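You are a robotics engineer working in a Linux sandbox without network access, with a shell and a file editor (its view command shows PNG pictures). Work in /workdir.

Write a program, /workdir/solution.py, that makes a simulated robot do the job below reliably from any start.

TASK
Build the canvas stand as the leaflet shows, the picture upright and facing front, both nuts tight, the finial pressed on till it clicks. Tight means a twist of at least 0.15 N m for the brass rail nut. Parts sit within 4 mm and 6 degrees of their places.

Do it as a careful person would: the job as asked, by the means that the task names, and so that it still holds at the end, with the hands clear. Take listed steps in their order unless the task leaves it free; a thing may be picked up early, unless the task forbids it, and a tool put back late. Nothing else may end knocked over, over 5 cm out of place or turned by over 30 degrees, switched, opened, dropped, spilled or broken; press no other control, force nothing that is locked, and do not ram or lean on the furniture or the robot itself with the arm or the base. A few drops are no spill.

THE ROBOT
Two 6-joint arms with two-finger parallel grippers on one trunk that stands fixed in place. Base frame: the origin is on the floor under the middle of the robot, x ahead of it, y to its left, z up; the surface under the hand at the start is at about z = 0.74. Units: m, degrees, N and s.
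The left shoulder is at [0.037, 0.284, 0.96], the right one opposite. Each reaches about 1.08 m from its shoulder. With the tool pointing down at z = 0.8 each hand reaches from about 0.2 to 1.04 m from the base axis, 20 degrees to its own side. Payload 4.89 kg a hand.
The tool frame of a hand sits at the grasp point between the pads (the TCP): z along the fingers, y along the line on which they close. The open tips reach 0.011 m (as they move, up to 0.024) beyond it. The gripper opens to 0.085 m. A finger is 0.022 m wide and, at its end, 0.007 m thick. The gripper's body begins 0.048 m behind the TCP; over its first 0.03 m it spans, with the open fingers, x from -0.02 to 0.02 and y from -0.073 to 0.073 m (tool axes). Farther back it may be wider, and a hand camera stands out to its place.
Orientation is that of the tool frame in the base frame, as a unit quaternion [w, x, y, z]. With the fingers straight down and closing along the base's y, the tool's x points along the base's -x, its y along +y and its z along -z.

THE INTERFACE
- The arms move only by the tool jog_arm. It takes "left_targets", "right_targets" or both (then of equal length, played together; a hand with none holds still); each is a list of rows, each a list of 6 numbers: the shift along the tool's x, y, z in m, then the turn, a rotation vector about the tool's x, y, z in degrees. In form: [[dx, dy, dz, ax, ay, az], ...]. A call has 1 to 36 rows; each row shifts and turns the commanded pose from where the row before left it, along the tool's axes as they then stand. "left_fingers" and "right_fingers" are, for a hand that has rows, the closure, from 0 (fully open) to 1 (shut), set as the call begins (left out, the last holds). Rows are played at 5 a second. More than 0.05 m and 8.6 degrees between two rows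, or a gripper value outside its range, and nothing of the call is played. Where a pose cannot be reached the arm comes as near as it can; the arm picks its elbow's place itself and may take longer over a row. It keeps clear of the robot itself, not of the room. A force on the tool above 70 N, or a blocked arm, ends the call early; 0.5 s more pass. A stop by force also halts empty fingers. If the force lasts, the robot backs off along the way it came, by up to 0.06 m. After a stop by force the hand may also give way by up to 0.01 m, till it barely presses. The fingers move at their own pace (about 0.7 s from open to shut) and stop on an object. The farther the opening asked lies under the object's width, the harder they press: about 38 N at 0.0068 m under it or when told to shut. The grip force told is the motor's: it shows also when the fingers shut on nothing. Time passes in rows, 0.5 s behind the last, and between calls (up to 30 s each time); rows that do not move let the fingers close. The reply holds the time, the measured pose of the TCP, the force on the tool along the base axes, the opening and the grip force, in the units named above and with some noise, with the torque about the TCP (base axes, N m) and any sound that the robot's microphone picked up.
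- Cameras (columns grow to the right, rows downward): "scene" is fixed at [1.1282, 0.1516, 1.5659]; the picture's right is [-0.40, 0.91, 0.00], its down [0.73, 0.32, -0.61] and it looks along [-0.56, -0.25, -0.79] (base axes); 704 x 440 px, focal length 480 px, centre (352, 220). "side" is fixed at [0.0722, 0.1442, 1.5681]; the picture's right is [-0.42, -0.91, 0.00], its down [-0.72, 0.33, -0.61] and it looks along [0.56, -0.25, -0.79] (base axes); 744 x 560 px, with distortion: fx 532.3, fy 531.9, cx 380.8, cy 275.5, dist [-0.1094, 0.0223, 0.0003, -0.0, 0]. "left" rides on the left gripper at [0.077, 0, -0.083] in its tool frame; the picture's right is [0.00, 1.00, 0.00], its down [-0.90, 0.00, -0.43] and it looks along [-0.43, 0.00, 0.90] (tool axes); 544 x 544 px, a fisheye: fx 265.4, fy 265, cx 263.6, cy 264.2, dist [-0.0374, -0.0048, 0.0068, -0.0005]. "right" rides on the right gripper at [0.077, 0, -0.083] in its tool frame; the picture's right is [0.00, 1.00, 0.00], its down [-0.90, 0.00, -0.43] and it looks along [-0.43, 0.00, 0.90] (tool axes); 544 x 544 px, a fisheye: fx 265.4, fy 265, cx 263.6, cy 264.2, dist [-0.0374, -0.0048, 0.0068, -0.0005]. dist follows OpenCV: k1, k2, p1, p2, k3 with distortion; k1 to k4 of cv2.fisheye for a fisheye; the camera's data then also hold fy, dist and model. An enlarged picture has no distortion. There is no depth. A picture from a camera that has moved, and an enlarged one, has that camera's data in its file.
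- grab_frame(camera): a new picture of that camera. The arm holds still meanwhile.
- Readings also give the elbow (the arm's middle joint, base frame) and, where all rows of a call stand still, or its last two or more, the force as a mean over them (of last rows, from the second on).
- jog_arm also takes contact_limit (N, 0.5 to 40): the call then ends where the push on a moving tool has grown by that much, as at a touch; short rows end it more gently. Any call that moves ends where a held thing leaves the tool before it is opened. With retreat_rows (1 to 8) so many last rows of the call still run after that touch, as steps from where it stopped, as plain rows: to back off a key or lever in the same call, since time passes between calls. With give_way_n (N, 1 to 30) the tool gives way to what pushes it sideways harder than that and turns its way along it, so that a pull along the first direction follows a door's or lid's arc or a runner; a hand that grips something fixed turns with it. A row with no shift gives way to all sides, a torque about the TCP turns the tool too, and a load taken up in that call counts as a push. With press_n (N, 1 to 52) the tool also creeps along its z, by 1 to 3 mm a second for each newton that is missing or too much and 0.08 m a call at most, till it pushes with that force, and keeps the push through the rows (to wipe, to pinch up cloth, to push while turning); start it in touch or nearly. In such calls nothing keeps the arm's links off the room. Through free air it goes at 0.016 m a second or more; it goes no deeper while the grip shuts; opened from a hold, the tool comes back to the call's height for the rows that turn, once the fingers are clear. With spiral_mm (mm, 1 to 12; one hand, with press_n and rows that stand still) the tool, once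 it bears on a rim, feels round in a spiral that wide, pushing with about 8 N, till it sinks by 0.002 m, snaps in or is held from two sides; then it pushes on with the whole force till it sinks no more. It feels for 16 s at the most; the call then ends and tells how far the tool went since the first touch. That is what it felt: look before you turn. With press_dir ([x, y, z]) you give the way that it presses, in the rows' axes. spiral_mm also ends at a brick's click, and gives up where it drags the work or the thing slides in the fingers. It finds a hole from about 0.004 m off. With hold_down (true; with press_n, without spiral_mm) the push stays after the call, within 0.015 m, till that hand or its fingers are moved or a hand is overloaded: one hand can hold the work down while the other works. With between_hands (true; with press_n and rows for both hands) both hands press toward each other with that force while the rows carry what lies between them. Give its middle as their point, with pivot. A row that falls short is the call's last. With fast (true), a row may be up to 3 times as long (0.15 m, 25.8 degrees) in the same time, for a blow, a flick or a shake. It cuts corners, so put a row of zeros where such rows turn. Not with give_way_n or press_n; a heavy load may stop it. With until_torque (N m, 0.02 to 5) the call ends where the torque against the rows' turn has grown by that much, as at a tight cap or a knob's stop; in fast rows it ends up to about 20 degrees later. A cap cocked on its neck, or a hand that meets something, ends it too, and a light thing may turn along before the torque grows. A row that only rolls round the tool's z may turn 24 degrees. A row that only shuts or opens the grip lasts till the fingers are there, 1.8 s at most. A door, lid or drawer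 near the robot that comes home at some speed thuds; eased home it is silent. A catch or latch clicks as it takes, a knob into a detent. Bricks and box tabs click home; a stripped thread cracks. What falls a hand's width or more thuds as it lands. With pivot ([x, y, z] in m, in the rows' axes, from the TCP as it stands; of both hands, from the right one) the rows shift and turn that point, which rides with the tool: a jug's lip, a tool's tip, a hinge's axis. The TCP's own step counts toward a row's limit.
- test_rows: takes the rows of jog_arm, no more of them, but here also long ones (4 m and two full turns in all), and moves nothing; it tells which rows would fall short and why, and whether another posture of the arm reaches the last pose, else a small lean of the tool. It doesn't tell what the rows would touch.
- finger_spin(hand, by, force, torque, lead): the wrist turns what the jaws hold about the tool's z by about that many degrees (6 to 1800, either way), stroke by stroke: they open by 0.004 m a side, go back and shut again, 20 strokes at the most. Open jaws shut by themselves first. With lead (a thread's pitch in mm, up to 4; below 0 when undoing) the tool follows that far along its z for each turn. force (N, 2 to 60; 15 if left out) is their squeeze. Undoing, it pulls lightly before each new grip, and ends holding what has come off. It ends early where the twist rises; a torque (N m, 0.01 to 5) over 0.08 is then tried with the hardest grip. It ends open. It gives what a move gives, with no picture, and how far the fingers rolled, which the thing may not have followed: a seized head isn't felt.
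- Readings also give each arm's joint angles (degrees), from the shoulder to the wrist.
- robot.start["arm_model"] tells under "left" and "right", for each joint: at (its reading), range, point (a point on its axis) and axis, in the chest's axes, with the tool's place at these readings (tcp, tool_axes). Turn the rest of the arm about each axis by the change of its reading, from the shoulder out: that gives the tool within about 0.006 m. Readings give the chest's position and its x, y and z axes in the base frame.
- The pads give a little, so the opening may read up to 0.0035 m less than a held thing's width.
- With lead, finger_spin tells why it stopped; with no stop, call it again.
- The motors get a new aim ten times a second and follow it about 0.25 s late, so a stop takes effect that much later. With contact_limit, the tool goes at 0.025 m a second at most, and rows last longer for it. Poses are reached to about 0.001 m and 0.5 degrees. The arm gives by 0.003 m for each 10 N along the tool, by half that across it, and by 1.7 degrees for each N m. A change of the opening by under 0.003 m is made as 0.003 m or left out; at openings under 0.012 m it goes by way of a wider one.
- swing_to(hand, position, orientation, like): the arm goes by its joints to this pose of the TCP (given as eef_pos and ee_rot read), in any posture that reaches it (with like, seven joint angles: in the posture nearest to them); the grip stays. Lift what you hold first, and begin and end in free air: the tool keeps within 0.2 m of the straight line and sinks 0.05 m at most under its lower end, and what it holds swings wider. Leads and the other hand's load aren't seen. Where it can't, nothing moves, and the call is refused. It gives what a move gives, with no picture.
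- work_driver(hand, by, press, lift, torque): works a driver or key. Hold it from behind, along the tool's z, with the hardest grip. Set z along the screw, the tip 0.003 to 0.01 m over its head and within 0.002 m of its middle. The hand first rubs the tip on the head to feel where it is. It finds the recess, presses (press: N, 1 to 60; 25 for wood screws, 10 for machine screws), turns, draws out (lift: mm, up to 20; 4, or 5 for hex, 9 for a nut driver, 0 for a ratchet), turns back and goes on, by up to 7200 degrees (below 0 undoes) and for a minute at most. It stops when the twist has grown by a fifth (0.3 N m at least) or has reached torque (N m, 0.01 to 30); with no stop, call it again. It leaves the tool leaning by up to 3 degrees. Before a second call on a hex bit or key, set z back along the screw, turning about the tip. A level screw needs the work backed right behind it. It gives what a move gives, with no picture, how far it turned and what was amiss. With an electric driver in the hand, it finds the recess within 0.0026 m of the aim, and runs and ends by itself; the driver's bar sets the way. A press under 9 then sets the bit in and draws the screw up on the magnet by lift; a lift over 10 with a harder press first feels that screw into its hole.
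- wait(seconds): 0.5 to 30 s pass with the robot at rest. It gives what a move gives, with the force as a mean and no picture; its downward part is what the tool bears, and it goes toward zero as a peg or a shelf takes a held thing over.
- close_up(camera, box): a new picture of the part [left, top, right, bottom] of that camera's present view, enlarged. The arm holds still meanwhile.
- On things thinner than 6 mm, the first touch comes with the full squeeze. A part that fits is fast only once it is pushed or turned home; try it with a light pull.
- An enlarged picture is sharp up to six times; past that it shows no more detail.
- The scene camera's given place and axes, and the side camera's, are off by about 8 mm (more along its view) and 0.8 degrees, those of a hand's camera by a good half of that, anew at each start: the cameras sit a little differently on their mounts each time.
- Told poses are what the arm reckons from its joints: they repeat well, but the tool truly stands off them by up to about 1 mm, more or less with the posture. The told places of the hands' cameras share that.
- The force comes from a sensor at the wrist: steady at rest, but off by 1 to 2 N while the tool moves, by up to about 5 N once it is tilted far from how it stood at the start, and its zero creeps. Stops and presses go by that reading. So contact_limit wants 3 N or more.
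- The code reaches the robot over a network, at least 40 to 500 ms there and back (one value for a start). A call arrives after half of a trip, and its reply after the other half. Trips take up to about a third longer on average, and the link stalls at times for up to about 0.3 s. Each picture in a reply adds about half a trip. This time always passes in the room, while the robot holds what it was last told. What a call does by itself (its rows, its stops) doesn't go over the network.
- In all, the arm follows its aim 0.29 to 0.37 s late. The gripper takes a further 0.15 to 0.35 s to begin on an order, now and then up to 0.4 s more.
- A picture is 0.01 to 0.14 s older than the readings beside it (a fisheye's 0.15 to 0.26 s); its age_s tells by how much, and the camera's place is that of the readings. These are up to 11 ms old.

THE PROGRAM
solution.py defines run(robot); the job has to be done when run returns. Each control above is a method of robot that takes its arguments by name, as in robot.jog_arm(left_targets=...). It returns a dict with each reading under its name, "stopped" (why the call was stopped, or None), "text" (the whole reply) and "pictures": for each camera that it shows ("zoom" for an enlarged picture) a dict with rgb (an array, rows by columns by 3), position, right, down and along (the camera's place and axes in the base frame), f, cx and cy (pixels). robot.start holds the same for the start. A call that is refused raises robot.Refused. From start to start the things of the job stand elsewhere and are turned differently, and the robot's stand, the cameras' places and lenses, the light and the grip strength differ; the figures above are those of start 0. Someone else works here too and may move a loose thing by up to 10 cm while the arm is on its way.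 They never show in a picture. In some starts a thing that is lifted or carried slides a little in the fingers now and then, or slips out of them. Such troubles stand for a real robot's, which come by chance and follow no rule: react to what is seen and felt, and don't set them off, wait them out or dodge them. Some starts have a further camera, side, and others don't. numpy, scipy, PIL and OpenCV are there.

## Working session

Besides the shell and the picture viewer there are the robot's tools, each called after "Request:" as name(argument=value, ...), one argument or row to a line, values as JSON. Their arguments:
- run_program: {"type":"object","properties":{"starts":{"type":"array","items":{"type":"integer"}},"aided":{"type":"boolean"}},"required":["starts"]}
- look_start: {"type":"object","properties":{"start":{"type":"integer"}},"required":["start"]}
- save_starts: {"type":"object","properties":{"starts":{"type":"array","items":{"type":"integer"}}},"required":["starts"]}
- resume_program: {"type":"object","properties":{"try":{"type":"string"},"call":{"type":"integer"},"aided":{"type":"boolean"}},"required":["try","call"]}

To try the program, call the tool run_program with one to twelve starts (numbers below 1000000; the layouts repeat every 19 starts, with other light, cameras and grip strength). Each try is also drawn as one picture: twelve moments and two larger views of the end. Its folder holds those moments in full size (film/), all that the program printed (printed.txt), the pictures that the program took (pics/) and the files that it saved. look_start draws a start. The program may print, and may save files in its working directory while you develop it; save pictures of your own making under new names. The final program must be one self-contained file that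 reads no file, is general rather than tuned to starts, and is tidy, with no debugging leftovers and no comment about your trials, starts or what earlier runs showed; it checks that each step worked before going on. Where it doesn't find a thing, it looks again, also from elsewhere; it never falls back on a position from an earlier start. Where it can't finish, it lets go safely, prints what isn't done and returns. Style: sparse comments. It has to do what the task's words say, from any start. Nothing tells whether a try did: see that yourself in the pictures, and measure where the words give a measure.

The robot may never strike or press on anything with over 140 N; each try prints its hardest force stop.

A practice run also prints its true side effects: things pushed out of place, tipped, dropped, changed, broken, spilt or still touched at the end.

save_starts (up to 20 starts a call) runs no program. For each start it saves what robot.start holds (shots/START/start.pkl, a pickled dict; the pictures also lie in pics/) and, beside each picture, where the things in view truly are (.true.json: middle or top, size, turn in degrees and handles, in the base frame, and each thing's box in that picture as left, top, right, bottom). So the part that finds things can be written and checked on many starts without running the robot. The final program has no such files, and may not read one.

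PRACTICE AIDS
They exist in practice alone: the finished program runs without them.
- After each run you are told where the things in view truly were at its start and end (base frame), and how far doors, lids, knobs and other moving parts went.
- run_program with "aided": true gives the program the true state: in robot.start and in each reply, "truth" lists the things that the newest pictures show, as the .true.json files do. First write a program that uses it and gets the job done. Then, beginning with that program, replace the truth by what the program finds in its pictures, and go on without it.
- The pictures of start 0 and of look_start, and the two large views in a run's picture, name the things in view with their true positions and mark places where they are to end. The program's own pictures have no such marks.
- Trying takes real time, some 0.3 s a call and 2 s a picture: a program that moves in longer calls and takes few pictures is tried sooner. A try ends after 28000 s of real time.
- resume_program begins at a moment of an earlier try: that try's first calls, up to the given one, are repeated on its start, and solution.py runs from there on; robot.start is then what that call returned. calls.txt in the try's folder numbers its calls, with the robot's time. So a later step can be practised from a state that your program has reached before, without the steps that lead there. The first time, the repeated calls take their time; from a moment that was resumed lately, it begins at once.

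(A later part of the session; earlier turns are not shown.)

```bash
cd /workdir; cat src/b_parts.py
```

```text
# The hand and the parts: the edges that a camera sees, their solids, how they can lie and how they can be gripped

BEAM, RING = shift(0, 32.1, 51.7) @ turn(-10, 0, 0), shift(0, -56.1, 0)
SPAN, MORTISE, PLATE, OPENING = 82.0, 30.0, 16.0, 8
CORNERED = 9  # the cost of a grip that is only for getting a part out of a corner
PEG_LEVEL, LEDGE_LEVEL, RAIL_LEVEL, CLAMP_LEVEL, MAST_LEVEL = 52.5, 60.0, 185.0, 256.0, 288.0
ALONG_X, ALONG_Y = frame((0, 0, 0), X, Z), frame((0, 0, 0), -Y, Z)
Grip = namedtuple('Grip', 'T width cost rank', defaults=[0])


def fingertip(width):
    return np.sqrt(57.5 ** 2 - (min(width, 86) / 2 - 5.5) ** 2) - 33


def gripper(width):
    """The hand's solids in the tool frame, the camera last."""
    w, tip, solids = width / 2, fingertip(width), []
    for s in (1, -1):
        solids += [box((-11, 11), (s * w, s * (w + 7)), (tip - 37.5, tip)),
                   box((-7.5, 7.5), (s * (w + 7), s * (w + 13.5)), (tip - 43, tip - 7))]
        root, heel, knee = (w + 7, tip - 43), (w + 26, tip - 49), (58, -65 - width / 4)
        for a, b, wide, thick in ((root, heel, 13.5, 7), (heel, knee, 13.5, 9), (knee, (30, -92), 13.5, 9),
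                                  (root, (13, -80), 19.5, 7)):
            a, b = np.array([(0, s * a[0], a[1]), (0, s * b[0], b[1])])
            link = frame(a, b - a, np.cross(b - a, X))
            solids.append(box((-wide, wide), (-thick, thick), (-3, norm(b - a) + 3), link))
    return solids + [box((-21, 21), (-23, 23), (-88, -48)), box((-21, 21), (-44, 44), (-112, -71)),
                     rod(-205 * Z, -102 * Z, 40), box((-58, -25), (-19, 19), (-124, -82)),
                     box((28, 72), (-13, 13), (-130, -106)), box((65, 103), (-14, 14), (-117, -82))]


@lru_cache(64)
def gripper_balls(width):
    """Balls that fill the hand, with a reserve everywhere but at the fingers' ends."""
    return np.concatenate([s.balls() + [0, 0, 0, 3 * (s.T[2, 3] < -20)] for s in gripper(width)])


def rectangle(w, d, x=0, y=0):
    return [(x - w / 2, y - d / 2), (x + w / 2, y - d / 2), (x + w / 2, y + d / 2), (x - w / 2, y + d / 2)]


def circle(r, x=0, y=0, sides=16):
    return [(x, y) + heading(a)[:2] * r / np.cos(np.pi / sides) for a in np.arange(sides) * 360 / sides]


class Shape:
    def __init__(self, name, spins=1, warm=True):
        """spins is how often the part repeats about its z, 0 for a round one."""
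        self.name, self.spins, self.warm = name, spins, warm
        self.edges, self.solids, self.grips = [], [], []

    def line(self, a, b, n1, n2, T=SAME, smooth=False, count=None):
        a, b = np.array([a, b], float)
        count = count or int(np.clip(norm(b - a) / 2, 1, 24))
        axes = np.array([unit(b - a), n1, n2]) @ T[:3, :3].T
        for t in (np.arange(count) + 0.7) / (count + 0.4):
            self.edges.append(np.r_[carry(T, a + (b - a) * t), axes.ravel(), smooth])

    def rim(self, outline, z, up=1, T=SAME, hole=False):
        for a, b in zip(outline, outline[1:] + outline[:1]):
            side = up * Z if hole else unit(np.array([b[1] - a[1], a[0] - b[0], 0.0]))
            self.line([*a, z], [*b, z], up * Z, side, T)

    def hole(self, outline, z0, z1, T=SAME):
        self.rim(outline, z0, -1, T, True)
        self.rim(outline, z1, 1, T, True)

    def loft(self, sections, T=SAME):
        """A body through pairs of an outline and a height."""
        self.rim(*sections[0], -1, T)
        self.rim(*sections[-1], 1, T)
        rings = [np.c_[outline, np.full(len(outline), z)] for outline, z in sections]
        for lower, upper in zip(rings, rings[1:]):
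            sides = unit(np.cross(np.roll(lower, -1, 0) - lower, upper - lower))
            for edge in zip(lower, upper, sides, np.roll(sides, 1, 0)):
                self.line(*edge, T)

    def prism(self, outline, z0, z1, T=SAME):
        self.loft([(outline, z0), (outline, z1)], T)

    def lathe(self, profile):
        below = None
        for (r0, z0), (r1, z1) in zip(profile, profile[1:]):
            slope = np.degrees(np.arctan2(r0 - r1, z1 - z0))
            for a in range(0, 360, 15):
                start, face = heading(a) * r0 + z0 * Z, heading(a + 7.5, slope)
                if r1:
                    count = int(np.clip((z1 - z0) / 2, 1, 6))
                    self.line(start, heading(a) * r1 + z1 * Z, heading(a - 7.5, slope), face, smooth=True, count=count)
                if below is not None:
                    self.line(start, heading(a + 15) * r0 + z0 * Z, heading(a + 7.5, below), face, smooth=True, count=1)
            below = slope

    def drum(self, r, z0, z1):
        self.lathe([(r, z0), (r, z1)])
        outline = circle(r, sides=16 if r < 10 else 24)
        self.rim(outline, z0, -1)
        self.rim(outline, z1, 1)
        self.solids.append(rod(z0 * Z, z1 * Z, r))

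    def grip(self, point, across, down, width, tilts, cost=0.0):
        """The fingers come along down, tilted about across, and reach as far as point."""
        for tilt, side in itertools.product(tilts, (1, -1)):
            T = frame(point, down, across) @ turn(0, tilt, 0)
            corner = -11 * np.clip(tilt / 30, -1, 1)
            rise = (11 - abs(corner)) * abs(np.sin(np.radians(tilt)))
            T = moved(T @ shift(-corner, 0, -fingertip(width)), -rise * np.asarray(down)) @ turn(0, 0, 90 - 90 * side)
            self.grips.append(Grip(T, width, cost(T) if callable(cost) else cost + abs(tilt) / 45))

    def flip(self, centre, across, width, up, then):
        """Adds grips for a part that lies with up upward: to lift it, and to lay it down again with then upward."""
        hand = gripper_balls(width + OPENING)
        for angle, side in itertools.product((-20, 0, 20, 35, 45, 55), (0, 180)):
            back = np.cos(np.radians(angle)) * up + np.sin(np.radians(angle)) * then
            T = frame(centre, across * (back @ across) - back, across) @ turn(0, 0, side)
            T = backed(T, fingertip(width) - 8)
            floors = (up, then)[:1 + (angle > 30)]
            for floor in floors:
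                tips = carry(T, np.c_[rectangle(22, width + 22), [fingertip(width)] * 4])
                T = moved(T, max((self.corners @ floor).min() + 1.5 - (tips @ floor).min(), 0) * floor)
            if clearance(self.solids, carry(T, hand[None, :, :3]), hand[:, 3])[0] > 1:
                cost = 3 + min(abs(angle), abs(angle - 45)) / 30
                self.grips += [Grip(spin @ T, width, cost, self.rank(floors[-1])) for spin in self.turns]

    def nearest(self, up):
        return np.argmax([(self.turns[:, :3, :3] @ rest[2, :3] @ up).max() for rest in self.rests])

    def rank(self, up):
        """How many regrips it takes to turn the part the right way up."""
        return self.ranks[self.nearest(up)]

    def finish(self, *ranks):
        """Each rank lists directions that may point up when the part lies loose."""
        self.turns = np.array([turn(0, 0, a) for a in range(0, 360, 360 // (self.spins or 24))])
        self.edges = np.array(self.edges)
        inside = np.min([s.distance(self.edges[:, :3]) for s in self.solids], 0) < -1
        self.edges = np.random.default_rng(0).permutation(self.edges[~inside])
        self.balls = np.concatenate([s.balls() for s in self.solids])
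        self.corners = np.concatenate([s.corners() for s in self.solids])
        self.middle = (self.corners.min(0) + self.corners.max(0)) / 2
        self.radius = norm(self.corners - self.middle, axis=1).max()
        self.rests, self.ranks = [], [k for k, ups in enumerate(ranks) for _ in ups]
        for up in itertools.chain(*ranks):
            T = inv(frame(self.middle, up, Y if abs(up[1]) < 0.5 else Z))
            self.rests.append(shift(0, 0, -carry(T, self.corners)[:, 2].min()) @ T)
        return self


def foot_shape():
    s = Shape('foot')
    s.rim(rectangle(215.6, 179.4), 15.2)
    s.prism(rectangle(204, 33.5), -38, 0, BEAM)
    for x, w, d in ((-SPAN, 18.4, 14.4), (0, 22.5, 12.5), (SPAN, 18.4, 14.4)):
        s.rim(rectangle(w, d, x), 0, 1, BEAM, True)
    s.rim(circle(30.3, sides=32), 24, T=RING)
    s.rim(circle(24.5, sides=32), 24, T=RING, hole=True)
    s.solids = [box((-108, 108), (-90, 90), (0, PLATE)), box((-102, 102), (-16.75, 16.75), (-38, 0), BEAM)]
    s.solids += [box((24.5, 29.5), (-11, 11), (PLATE, 24), RING @ turn(0, 0, a)) for a in range(0, 360, 45)]
    return s.finish([Z])


def bar_shape(name, w, d, taper, level, neck, pin, top, holds):
    s = Shape(name, 2)
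    shaft = rectangle(2 * w, 2 * d)
    s.loft([(rectangle(2 * w - 4, 2 * d - 4), 0), (shaft, 2), (shaft, taper), (rectangle(*neck), level)])
    s.lathe([(pin, level + 1), (pin, top - 2)])
    s.rim(circle(pin - 1, sides=8), top)
    s.solids = [box((-w, w), (-d, d), (2, taper)), box((2 - w, w - 2), (2 - d, d - 2), (0, 4)),
                box(*np.outer(neck, (-0.5, 0.5)), (taper - 2, level)), rod(level * Z, top * Z, pin)]
    for (across, down, width, depth), side, (k, z) in itertools.product(
            ((X, Y, 2 * w, d), (Y, X, 2 * d, w)), (1, -1), enumerate(holds)):
        # The camera should look toward the end that goes in.
        s.grip(z * Z + side * down * (depth - 2), across, side * down, width, (0, 15, -15, 30, -30, 45, -45),
               lambda T: 0.25 * k + 0.8 * (T[2, 0] > 0) + 1.5 * abs(T[2, 2] + 0.5))
    return s


def upright_shape():
    s = bar_shape('upright', 9, 7, 176, RAIL_LEVEL, (12, 8), 2.9, 210, (110, 135, 90, 160, 50))
    s.hole(circle(3.22, 0, PEG_LEVEL, 8), -7, 7, ALONG_Y)
    return s.finish([Y, X])


def mast_shape():
    return bar_shape('mast', 11, 6, 280, MAST_LEVEL, (17, 7), 3, 298, (222, 240, 260, 150, 100, 55)).finish([Y, X])


def peg_shape():
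    s = Shape('peg', 0)
    s.drum(7.5, 0, 18)
    s.lathe([(3, 19), (3, 34.5)])
    s.rim(circle(1.8, sides=8), 37)
    s.solids.append(rod(18 * Z, 37 * Z, 3))
    for a in range(0, 360, 15):
        side, across = heading(a), heading(a + 90)
        for tilt in (55, 47):
            s.grip(1.3 * Z + side * (6.2 - 22 * np.cos(np.radians(tilt))), across, -Z, 15, [-tilt])
        for tilt, cost in ((0, 0), (15, 0), (30, 0.6), (45, 0.3), (55, 0.3)):
            corner = 11 * min(tilt / 30, 1)
            s.grip(6.2 * side + (15.2 - (11 + corner) * np.cos(np.radians(tilt))) * Z, across, side, 15, [-tilt], cost)
    return s.finish([Z, X])


def ledge_shape():
    s = Shape('ledge')
    s.prism([(-41, 0), (16, 0), (16, 16), (-34.5, 16), (-34.5, 23), (-41, 23)], -104, 104, ALONG_X)
    for x, w, d in ((-SPAN, 19.2, 15.2), (0, 23.2, 13.2), (SPAN, 19.2, 15.2)):
        s.hole(rectangle(w, d, x), 0, 16)
    s.solids = [box((-104, 104), (-41, 16), (0, 16)), box((-104, 104), (-41, -34.5), (14, 23))]
    for x in (0, 20, -20):
        s.grip((x, -37.75, 16.6), Y, -Z, 6.5, [0], 0.5 + abs(x) / 30)
        s.grip((x, -12.5, 3), Y, -Z, 57, (0, 20, -20), abs(x) / 30)
    for x in (0, 50, -50, 88, -88):
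        s.grip((x, -12.5, 3), Y, -Z, 57, (0, 20, -20, 40, -40, 55, -55), CORNERED)
        s.grip((x, -37.75, 16.6), Y, -Z, 6.5, (0, 30, -30), CORNERED + 3)
    over = unit(np.array([0, -7, -50.5]))
    s.finish([Z], [X, -X], [over, Y, -Y])
    for end in (X, -X):
        s.flip((0, -12.5, 9), Y, 57, end, Z)
        s.flip((0, -12.5, 9), Y, 57, over, end)
        s.flip((0, 4, 8), Z, 16, Y, end)
        s.flip((0, -37, 11.5), Z, 23, -Y, end)
    return s


def rail_shape():
    s = Shape('rail', 2)
    s.prism(rectangle(200, 28), 0, 14)
    for outline in (circle(3.6, -SPAN, 0, 8), rectangle(23, 13.1), circle(3.6, SPAN, 0, 8)):
        s.hole(outline, 0, 14)
    s.solids = [box((-100, 100), (-14, 14), (0, 14))]
    for x in (0, 25, -25, 50, -50, 75, -75):
        s.grip((x, 0, 2), Y, -Z, 28, (0, 15, -15, 30, -30, 45, -45), abs(x) / 40)
    s.finish([Z], [X], [Y])
    s.flip(s.middle, Y, 28, X, Z)
    for end in (X, -X):
        s.flip(s.middle, Z, 14, Y, end)
    return s


def tumbler(s, width):
    """Finishes a round part that may also lie on its side or on its head."""
    s.finish([Z], [X], [-Z])
    s.flip(s.middle, Y, width, X, Z)
    s.flip(s.middle, Y, width, -Z, X)
    return s


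def nut_shape():
    s = Shape('nut', 0)
    s.drum(13.25, 3.6, 15)
    s.lathe([(7, 0), (7, 3.6)])
    s.rim(circle(7), 0, -1)
    s.hole(circle(3.1, sides=12), 0, 15)
    s.solids.append(rod(0 * Z, 4 * Z, 7))
    for a in range(0, 180, 15):
        s.grip(4 * Z, heading(a), -Z, 26.3, [0])
        s.grip(3 * Z, heading(a), -Z, 26.3, (20, -20, 40, -40))
    return tumbler(s, 26.3)


def canvas_shape():
    s = Shape('canvas')
    s.prism(rectangle(130, 16), 0, 180)
    s.edges = [e for e in s.edges if e[2] > 0 or abs(e[0]) > 42]
    s.solids = [box((-65, 65), (-8, 8), (0, 180))]
    for x in (36, -36, 46, -46):
        s.grip((x, 0, 157), Y, -Z, 16, (0, 20, -20, 40, -40), abs(x) / 40)
    s.finish([Z])
    s.rests[0] = shift(0, 0, 8) @ s.rests[0]
    return s


def block_shape():
    s = Shape('block')
    s.solids = [box((-40, 40), (-35, 35), (0, 8)), box((-40, 40), (9, 22), (8, 32)), box((-40, 40), (-22, -9), (8, 32))]
    s.rim(rectangle(80, 70), 8)
    return s.finish([Z])


def clamp_shape():
    s = Shape('clamp')
    s.prism([(-41, -7), (-35, -7), (-35, 0), (9, 0), (9, -7), (15, -7), (15, 18), (-41, 18)], -26, 26, ALONG_X)
    s.hole(rectangle(23.2, 13.2), 0, 18)
    s.solids = [box((-26, 26), (-41, 15), (0, 18))] + [box((-26, 26), lip, (-7, 2)) for lip in ((-41, -35), (9, 15))]
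    s.grip((0, -6, 3), X, -Z, 52, (0, 15, -15, 30, -30))
    s.grip((0, -13, 0), Y, -Z, 56, (0, 15, -15, 30, -30), 0.3)
    s.finish([Z], [X, -X, Y, -Y], [-Z])
    for side, across, width in ((X, Y, 56), (-X, Y, 56), (Y, X, 52), (-Y, X, 52)):
        s.flip((0, -13, 9), across, width, side, Z)
        s.flip((0, -13, 9), across, width, -Z, side)
    return s


def pot_shape():
    s = Shape('pot', 0, False)
    s.drum(22.5, 0, 50)
    s.rim(circle(20.5, sides=24), 50, hole=True)
    for a in range(0, 180, 15):
        s.grip(25 * Z, heading(a), -Z, 45, (0, 20, -20, 40, -40))
        s.grip(38 * Z, heading(a), -Z, 45, (0, 10, -10), 0.5)
    return tumbler(s, 45)


def finial_shape():
    s = Shape('finial', 0)
    s.lathe([(12.1, 0), (12.1, 16.5), (9.5, 21.5), (5, 23.5), (0, 24)])
    s.rim(circle(12.1, sides=24), 0, -1)
    s.solids = [rod(0 * Z, 16.5 * Z, 12.1), rod(12 * Z, 22.5 * Z, 7.2)]
    for a in range(0, 180, 15):
        s.grip(3 * Z, heading(a), -Z, 24.2, (0, 20, -20, 40, -40))
    return tumbler(s, 24.2)


def leaflet_shape():
    s = Shape('leaflet', 1, False)
    board = shift(0, -96.5, 0) @ turn(60.5, 0, 0)
    s.rim(rectangle(420, 306, 0, 153), 0, 1, board)
    for x in (-101, 0, 101):
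        s.line((x, 10, 0), (x, 274, 0), Z, Z, board, count=16)
    for y in (98, 186, 274):
        s.line((-201, y, 0), (201, y, 0), Z, Z, board)
    s.solids = [box((-210, 210), (0, 306), (-40, 0), board), box((-210, 210), (30, 96.5), (0, 225))]
    s.finish([Z])
    s.rests[0] = SAME
    return s


def merged(things):
    """One shape for the things together, in the first one's frame."""
    s = Shape('stand')
    for thing in things:
        T, edges = inv(things[0].pose) @ thing.pose, thing.shape.edges
        axes = edges[:, 3:12].reshape(-1, 3) @ T[:3, :3].T
        s.edges += list(np.c_[carry(T, edges[:, :3]), axes.reshape(-1, 9), edges[:, 12]])
        s.solids += thing.solids(T)
    return s.finish([Z])


SHAPES = {s.name: s for s in (foot_shape(), leaflet_shape(), canvas_shape(), block_shape(), ledge_shape(), mast_shape(),
                              rail_shape(), upright_shape(), clamp_shape(), pot_shape(), nut_shape(), finial_shape(),
                              peg_shape())}


class Thing(Body):
    def __init__(self, shape, T, parent):
        super().__init__(T, parent)
        self.shape, self.seat = shape, None
        self.settle()

    def settle(self):
        """Notes how the part lies, and whether something props it up."""
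        self.up, self.level = self.T[2, :3], carry(self.T, self.shape.middle)[2]
        rest = self.shape.rests[self.shape.nearest(self.up)]
        self.perched = abs(self.level - carry(rest, self.shape.middle)[2]) > 1.5

    def solids(self, pose=None):
        pose = self.pose if pose is None else pose
        return [s.at(pose) for s in self.shape.solids]

    def surface(self, point, way):
        """Where the line from a point within leaves the part."""
        far = point + 500 * way
        return far - 500 * way * min(1, *(s.entry(far, point[None])[0] for s in self.solids()))

    @property
    def middle(self):
        return carry(self.pose, self.shape.middle)

    @property
    def corners(self):
        return carry(self.pose, self.shape.corners)
```

```bash
cd /workdir; grep -n "canvas" runs/027_start1013/log.txt | tail -40 | cut -c1-220
```

```text
1140:1221.5 c439 fit 219 views [158, 159] canvas(0.87 1.00 59) foot(0.83 0.81 172) upright(0.00 1.00 0) upright(0.76 1.00 32) peg(0.00 0.00 0) peg(0.00 0.00 0) ledge(0.92 0.93 130) rail(0.66 0.73 23) nut(0.64 1.00 16) nu
1141:1221.5 c439        canvas[-0.28,-0.01,+0.55,-0.00,-0.34,-0.01] foot[-0.09,-0.29,+0.41,-0.05,-0.13,-0.04] upright[+0.00,-0.00,+0.00,-0.00,+0.00,+0.00] upright[+0.02,+0.09,-0.00,-0.17,+0.02,-0.17] peg[+0.00,+0.00,-0.0
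1147:1225.5 c443 refit 220 views [160, 161] canvas(0.88 0.04 100) by [ 1.5  0.2 -1.9 -0.2 -1.6  0.2] 0.3s
1148:1225.5 c443 fit 221 views [160, 161] canvas(0.85 0.04 95) foot(0.82 0.85 235) upright(0.00 1.00 0) upright(0.83 1.00 48) peg(0.00 0.00 0) peg(0.00 0.00 0) ledge(0.93 0.88 143) rail(0.88 0.86 71) nut(0.64 1.00 14) nu
1149:1225.5 c443        canvas[-1.38,+1.99,-2.22,+0.02,-0.13,+0.43] foot[+0.16,+0.35,+0.05,-0.14,-0.02,-0.02] upright[+0.00,+0.00,+0.00,+0.00,-0.00,-0.00] upright[+0.03,+0.19,+0.07,-0.44,+0.04,-0.04] peg[+0.00,+0.00,+0.0
1150:1225.5 c443 find_on_seat canvas True seat->part [-1.38  1.99 -2.22  0.02 -0.13  0.43] holds True 0.5s
1183:1260.4 c457 fit 225 views [164, 165] clamp(0.89 1.00 272) foot(0.85 0.93 63) upright(0.70 1.00 23) upright(0.55 1.00 18) peg(0.00 0.00 0) peg(0.00 0.00 0) ledge(0.83 0.81 86) rail(0.80 0.82 81) nut(0.82 1.00 55) nut
1184:1260.4 c457        clamp[-0.33,-0.25,-0.73,-0.15,+0.06,+0.07] foot[-0.31,+0.87,-0.54,-0.18,+0.05,-0.08] upright[+0.01,-0.00,+0.00,-0.12,+0.08,-0.23] upright[+0.00,+0.01,-0.00,-0.33,+0.26,-0.06] peg[+0.00,+0.00,+0.00
1191:1262.5 c460 fit 227 views [166, 167] clamp(0.94 1.00 265) foot(0.00 0.00 0) upright(0.00 1.00 0) upright(0.00 1.00 0) peg(0.00 0.00 0) peg(0.00 0.00 0) ledge(0.00 0.00 0) rail(0.65 0.29 15) nut(0.60 1.00 12) nut(0.5
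1192:1262.5 c460        clamp[+0.17,-0.02,-0.40,-0.08,+0.07,-0.05] foot[+0.19,+0.72,-0.54,-0.03,+0.06,-0.28] upright[+0.00,+0.00,+0.00,-0.00,+0.00,+0.00] upright[+0.00,+0.00,+0.00,-0.00,+0.00,+0.00] peg[+0.00,+0.00,+0.00
1200:1264.5 c463 fit 229 views [168, 169] clamp(0.94 1.00 267) foot(0.00 0.00 0) upright(0.00 1.00 0) upright(0.00 1.00 0) peg(0.00 0.00 0) peg(0.00 0.00 0) ledge(0.00 0.00 0) rail(0.50 0.00 8) nut(0.27 1.00 3) nut(0.00 
1201:1264.5 c463        clamp[+0.05,+0.01,-0.01,-0.05,+0.07,-0.05] foot[-0.35,-0.28,-0.58,+0.04,-0.04,+0.25] upright[+0.00,+0.00,+0.00,+0.00,+0.00,+0.00] upright[+0.00,+0.00,-0.00,-0.00,+0.00,+0.00] peg[+0.00,+0.00,+0.00
1211:1269.6 c468 fit 231 views [170, 171] clamp(0.96 1.00 271) foot(0.00 0.00 0) upright(0.00 1.00 0) upright(0.00 1.00 0) peg(0.00 0.00 0) peg(0.00 0.00 0) ledge(0.00 0.00 0) rail(0.33 0.00 4) nut(0.00 1.00 0) nut(0.00 
1212:1269.6 c468        clamp[+0.08,+0.00,-0.08,-0.01,+0.02,+0.09] foot[+0.34,-0.53,-0.17,+0.04,-0.01,+0.02] upright[+0.00,+0.00,+0.00,+0.00,+0.00,+0.00] upright[+0.00,+0.00,-0.00,-0.00,+0.00,+0.00] peg[+0.00,+0.00,+0.00
1222:1277.5 c473 fit 233 views [172, 173] clamp(0.90 1.00 207) foot(0.00 0.00 0) upright(0.00 1.00 0) upright(0.00 1.00 0) peg(0.00 0.00 0) peg(0.00 0.00 0) ledge(0.00 0.00 0) rail(0.78 0.24 29) nut(0.00 1.00 0) nut(0.00
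1223:1277.5 c473        clamp[+0.12,-0.05,-0.15,-0.02,+0.34,-0.16] foot[-0.48,-0.45,+0.33,+0.01,-0.02,+0.26] upright[+0.00,+0.00,+0.00,+0.00,+0.00,+0.00] upright[+0.00,+0.00,+0.00,-0.00,+0.00,+0.00] peg[+0.00,+0.00,+0.00
1230:1281.5 c477 fit 235 views [174, 175] clamp(0.93 0.81 272) foot(0.00 0.00 0) upright(0.18 1.00 2) upright(0.18 1.00 2) peg(0.00 0.00 0) peg(0.00 0.00 0) ledge(0.47 0.00 7) rail(0.81 0.47 38) nut(0.00 1.00 0) nut(0.00
1231:1281.5 c477        clamp[+0.45,-0.39,+0.54,-1.40,-0.29,-0.67] foot[-0.32,-0.51,-0.38,-0.03,+0.02,+0.16] upright[+0.02,-0.01,-0.00,+0.12,+0.14,-0.00] upright[-0.01,-0.01,+0.00,+0.06,-0.07,+0.00] peg[+0.00,+0.00,+0.00
1262:1310.7 c490 fit 239 views [178, 179] pot(0.84 1.00 125) foot(0.84 0.86 174) upright(0.00 1.00 0) upright(0.00 1.00 0) peg(0.00 0.00 0) peg(0.00 0.00 0) ledge(0.92 0.95 90) rail(0.00 0.00 0) nut(0.00 1.00 0) nut(0.00
1263:1310.7 c490        pot[+0.31,-0.11,-1.22,-0.24,-0.32,-0.00] foot[+1.05,-0.71,-0.23,+0.05,-0.14,+0.14] upright[+0.00,+0.00,+0.00,+0.00,+0.00,+0.00] upright[+0.00,+0.00,+0.00,-0.00,+0.00,-0.00] peg[+0.00,+0.00,-0.00,+
1270:1312.7 c493 fit 241 views [180, 181] pot(0.93 1.00 134) foot(0.84 0.84 154) upright(0.00 1.00 0) upright(0.00 1.00 0) peg(0.00 0.00 0) peg(0.00 0.00 0) ledge(0.86 0.83 55) rail(0.00 0.00 0) nut(0.00 1.00 0) nut(0.00
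1271:1312.7 c493        pot[+0.05,+0.01,-0.05,-0.19,+0.08,-0.00] foot[-0.78,-0.08,+0.22,+0.01,-0.07,-0.00] upright[+0.00,+0.00,+0.00,+0.00,+0.00,+0.00] upright[+0.00,+0.00,+0.00,-0.00,+0.00,+0.00] peg[+0.00,+0.00,+0.00,+
1279:1314.7 c496 fit 243 views [182, 183] pot(0.90 1.00 137) foot(0.82 0.78 142) upright(0.00 1.00 0) upright(0.00 1.00 0) peg(0.00 0.00 0) peg(0.00 0.00 0) ledge(0.84 0.81 54) rail(0.00 0.00 0) nut(0.00 1.00 0) nut(0.00
1280:1314.7 c496        pot[-0.11,-0.04,+0.21,+0.04,-0.08,+0.01] foot[-0.13,-0.18,+0.18,+0.06,-0.08,+0.01] upright[+0.00,+0.00,+0.00,+0.00,-0.00,+0.00] upright[+0.00,+0.00,+0.00,-0.00,+0.00,-0.00] peg[+0.00,+0.00,+0.00,-
1290:1320.2 c501 fit 245 views [184, 185] pot(0.90 1.00 109) foot(0.82 0.80 135) upright(0.00 1.00 0) upright(0.00 1.00 0) peg(0.00 0.00 0) peg(0.00 0.00 0) ledge(0.84 0.80 52) rail(0.00 0.00 0) nut(0.00 1.00 0) nut(0.00
1291:1320.2 c501        pot[+0.26,-0.01,+0.03,+0.07,+0.50,-0.00] foot[-0.14,+0.21,+0.35,+0.04,-0.08,-0.08] upright[+0.00,+0.00,+0.00,+0.00,+0.00,-0.00] upright[+0.00,+0.00,-0.00,-0.00,+0.00,+0.00] peg[+0.00,+0.00,-0.00,+
1298:1324.1 c505 fit 247 views [186, 187] pot(0.95 0.87 209) foot(0.91 0.92 164) upright(0.00 1.00 0) upright(0.00 1.00 0) peg(0.00 0.00 0) peg(0.00 0.00 0) ledge(0.88 0.84 57) rail(0.00 0.00 0) nut(0.00 1.00 0) nut(0.00
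1299:1324.1 c505        pot[-0.00,-0.22,+0.11,-0.07,-0.25,-0.00] foot[+0.26,-0.03,+0.03,+0.08,-0.10,+0.02] upright[+0.00,+0.00,+0.00,+0.00,-0.00,+0.00] upright[+0.00,+0.00,-0.00,-0.00,+0.00,+0.00] peg[+0.00,+0.00,-0.00,-
1337:1366.3 c521 fit 252 views [190, 191] finial(0.76 1.00 35) foot(0.69 0.59 52) upright(0.00 1.00 0) upright(0.00 1.00 0) peg(0.00 0.00 0) peg(0.00 0.00 0) ledge(0.33 0.00 6) rail(0.41 0.10 7) nut(0.00 1.00 0) nut(0.67
1338:1366.3 c521        finial[+0.47,-0.15,+0.02,-0.02,-0.17,+0.00] foot[-0.06,+2.13,+0.16,+0.03,+0.09,-0.05] upright[+0.00,+0.00,+0.00,+0.00,+0.00,+0.00] upright[+0.00,+0.00,-0.00,-0.00,-0.00,+0.00] peg[+0.00,+0.00,-0.0
1346:1368.6 c524 fit 255 views [192, 193] finial(0.75 1.00 36) foot(0.56 0.85 10) upright(0.00 1.00 0) upright(0.00 1.00 0) peg(0.00 0.00 0) peg(0.00 0.00 0) ledge(0.00 0.00 0) rail(0.53 0.13 9) nut(0.00 1.00 0) nut(0.00
1347:1368.6 c524        finial[+0.05,-0.04,-0.03,+0.02,+0.05,-0.00] foot[-0.24,-0.29,-0.25,+0.01,+0.01,-0.14] upright[+0.00,+0.00,+0.00,+0.00,+0.00,+0.00] upright[+0.00,+0.00,+0.00,-0.00,+0.00,+0.00] peg[+0.00,+0.00,+0.0
1356:1370.7 c527 fit 258 views [194, 195] finial(0.81 1.00 38) foot(0.50 0.85 8) upright(0.00 1.00 0) upright(0.00 1.00 0) peg(0.00 0.00 0) peg(0.00 0.00 0) ledge(0.00 0.00 0) rail(0.00 0.00 0) nut(0.00 1.00 0) nut(0.00 
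1357:1370.7 c527        finial[-0.25,+0.02,+0.23,-0.01,+0.14,-0.00] foot[+0.03,-0.07,-0.14,+0.01,-0.01,-0.14] upright[+0.00,+0.00,+0.00,+0.00,+0.00,-0.00] upright[+0.00,+0.00,+0.00,-0.00,+0.00,+0.00] peg[+0.00,+0.00,-0.0
1369:1381.5 c534 fit 260 views [196, 197] finial(0.82 0.72 62) foot(0.69 0.96 18) upright(0.00 1.00 0) upright(0.00 1.00 0) peg(0.00 0.00 0) peg(0.00 0.00 0) ledge(0.00 0.00 0) rail(0.58 0.39 11) nut(0.84 1.00 42) nut(0.
1370:1381.5 c534        finial[-0.38,-0.72,-0.05,+0.50,+0.17,+0.00] foot[-0.59,-0.21,-0.37,-0.00,-0.00,+0.22] upright[+0.00,+0.00,+0.00,-0.00,+0.00,+0.00] upright[+0.00,+0.00,+0.00,-0.00,-0.00,-0.00] peg[+0.00,+0.00,+0.0
1383:1387.3 c538 fit 261 views [198, 199] foot(0.83 0.83 444) upright(0.76 1.00 47) upright(0.71 1.00 57) peg(0.15 0.00 2) peg(0.21 0.00 3) ledge(0.87 0.75 293) rail(0.75 0.53 90) nut(0.51 0.32 39) nut(0.64 0.35 42) mast
1384:1387.3 c538        foot[+0.46,-1.06,-0.12,+0.06,+0.06,-0.03] upright[-0.07,+0.10,-0.19,-0.38,-0.04,-0.31] upright[-0.03,+0.02,-0.15,-0.57,-0.10,-0.15] peg[+0.04,-0.17,-0.79,+0.22,+0.05,-0.00] peg[-0.15,-0.58,-1.72,+
1395:   canvas   seat [-3.1  1.5 -1.3  0.3 -0.1  0.4] foot [-3.1  1.7 -2.3 -0.6 -0.1  0.5]
1399:1387.3 c538 PRINT The canvas stand is built.
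```

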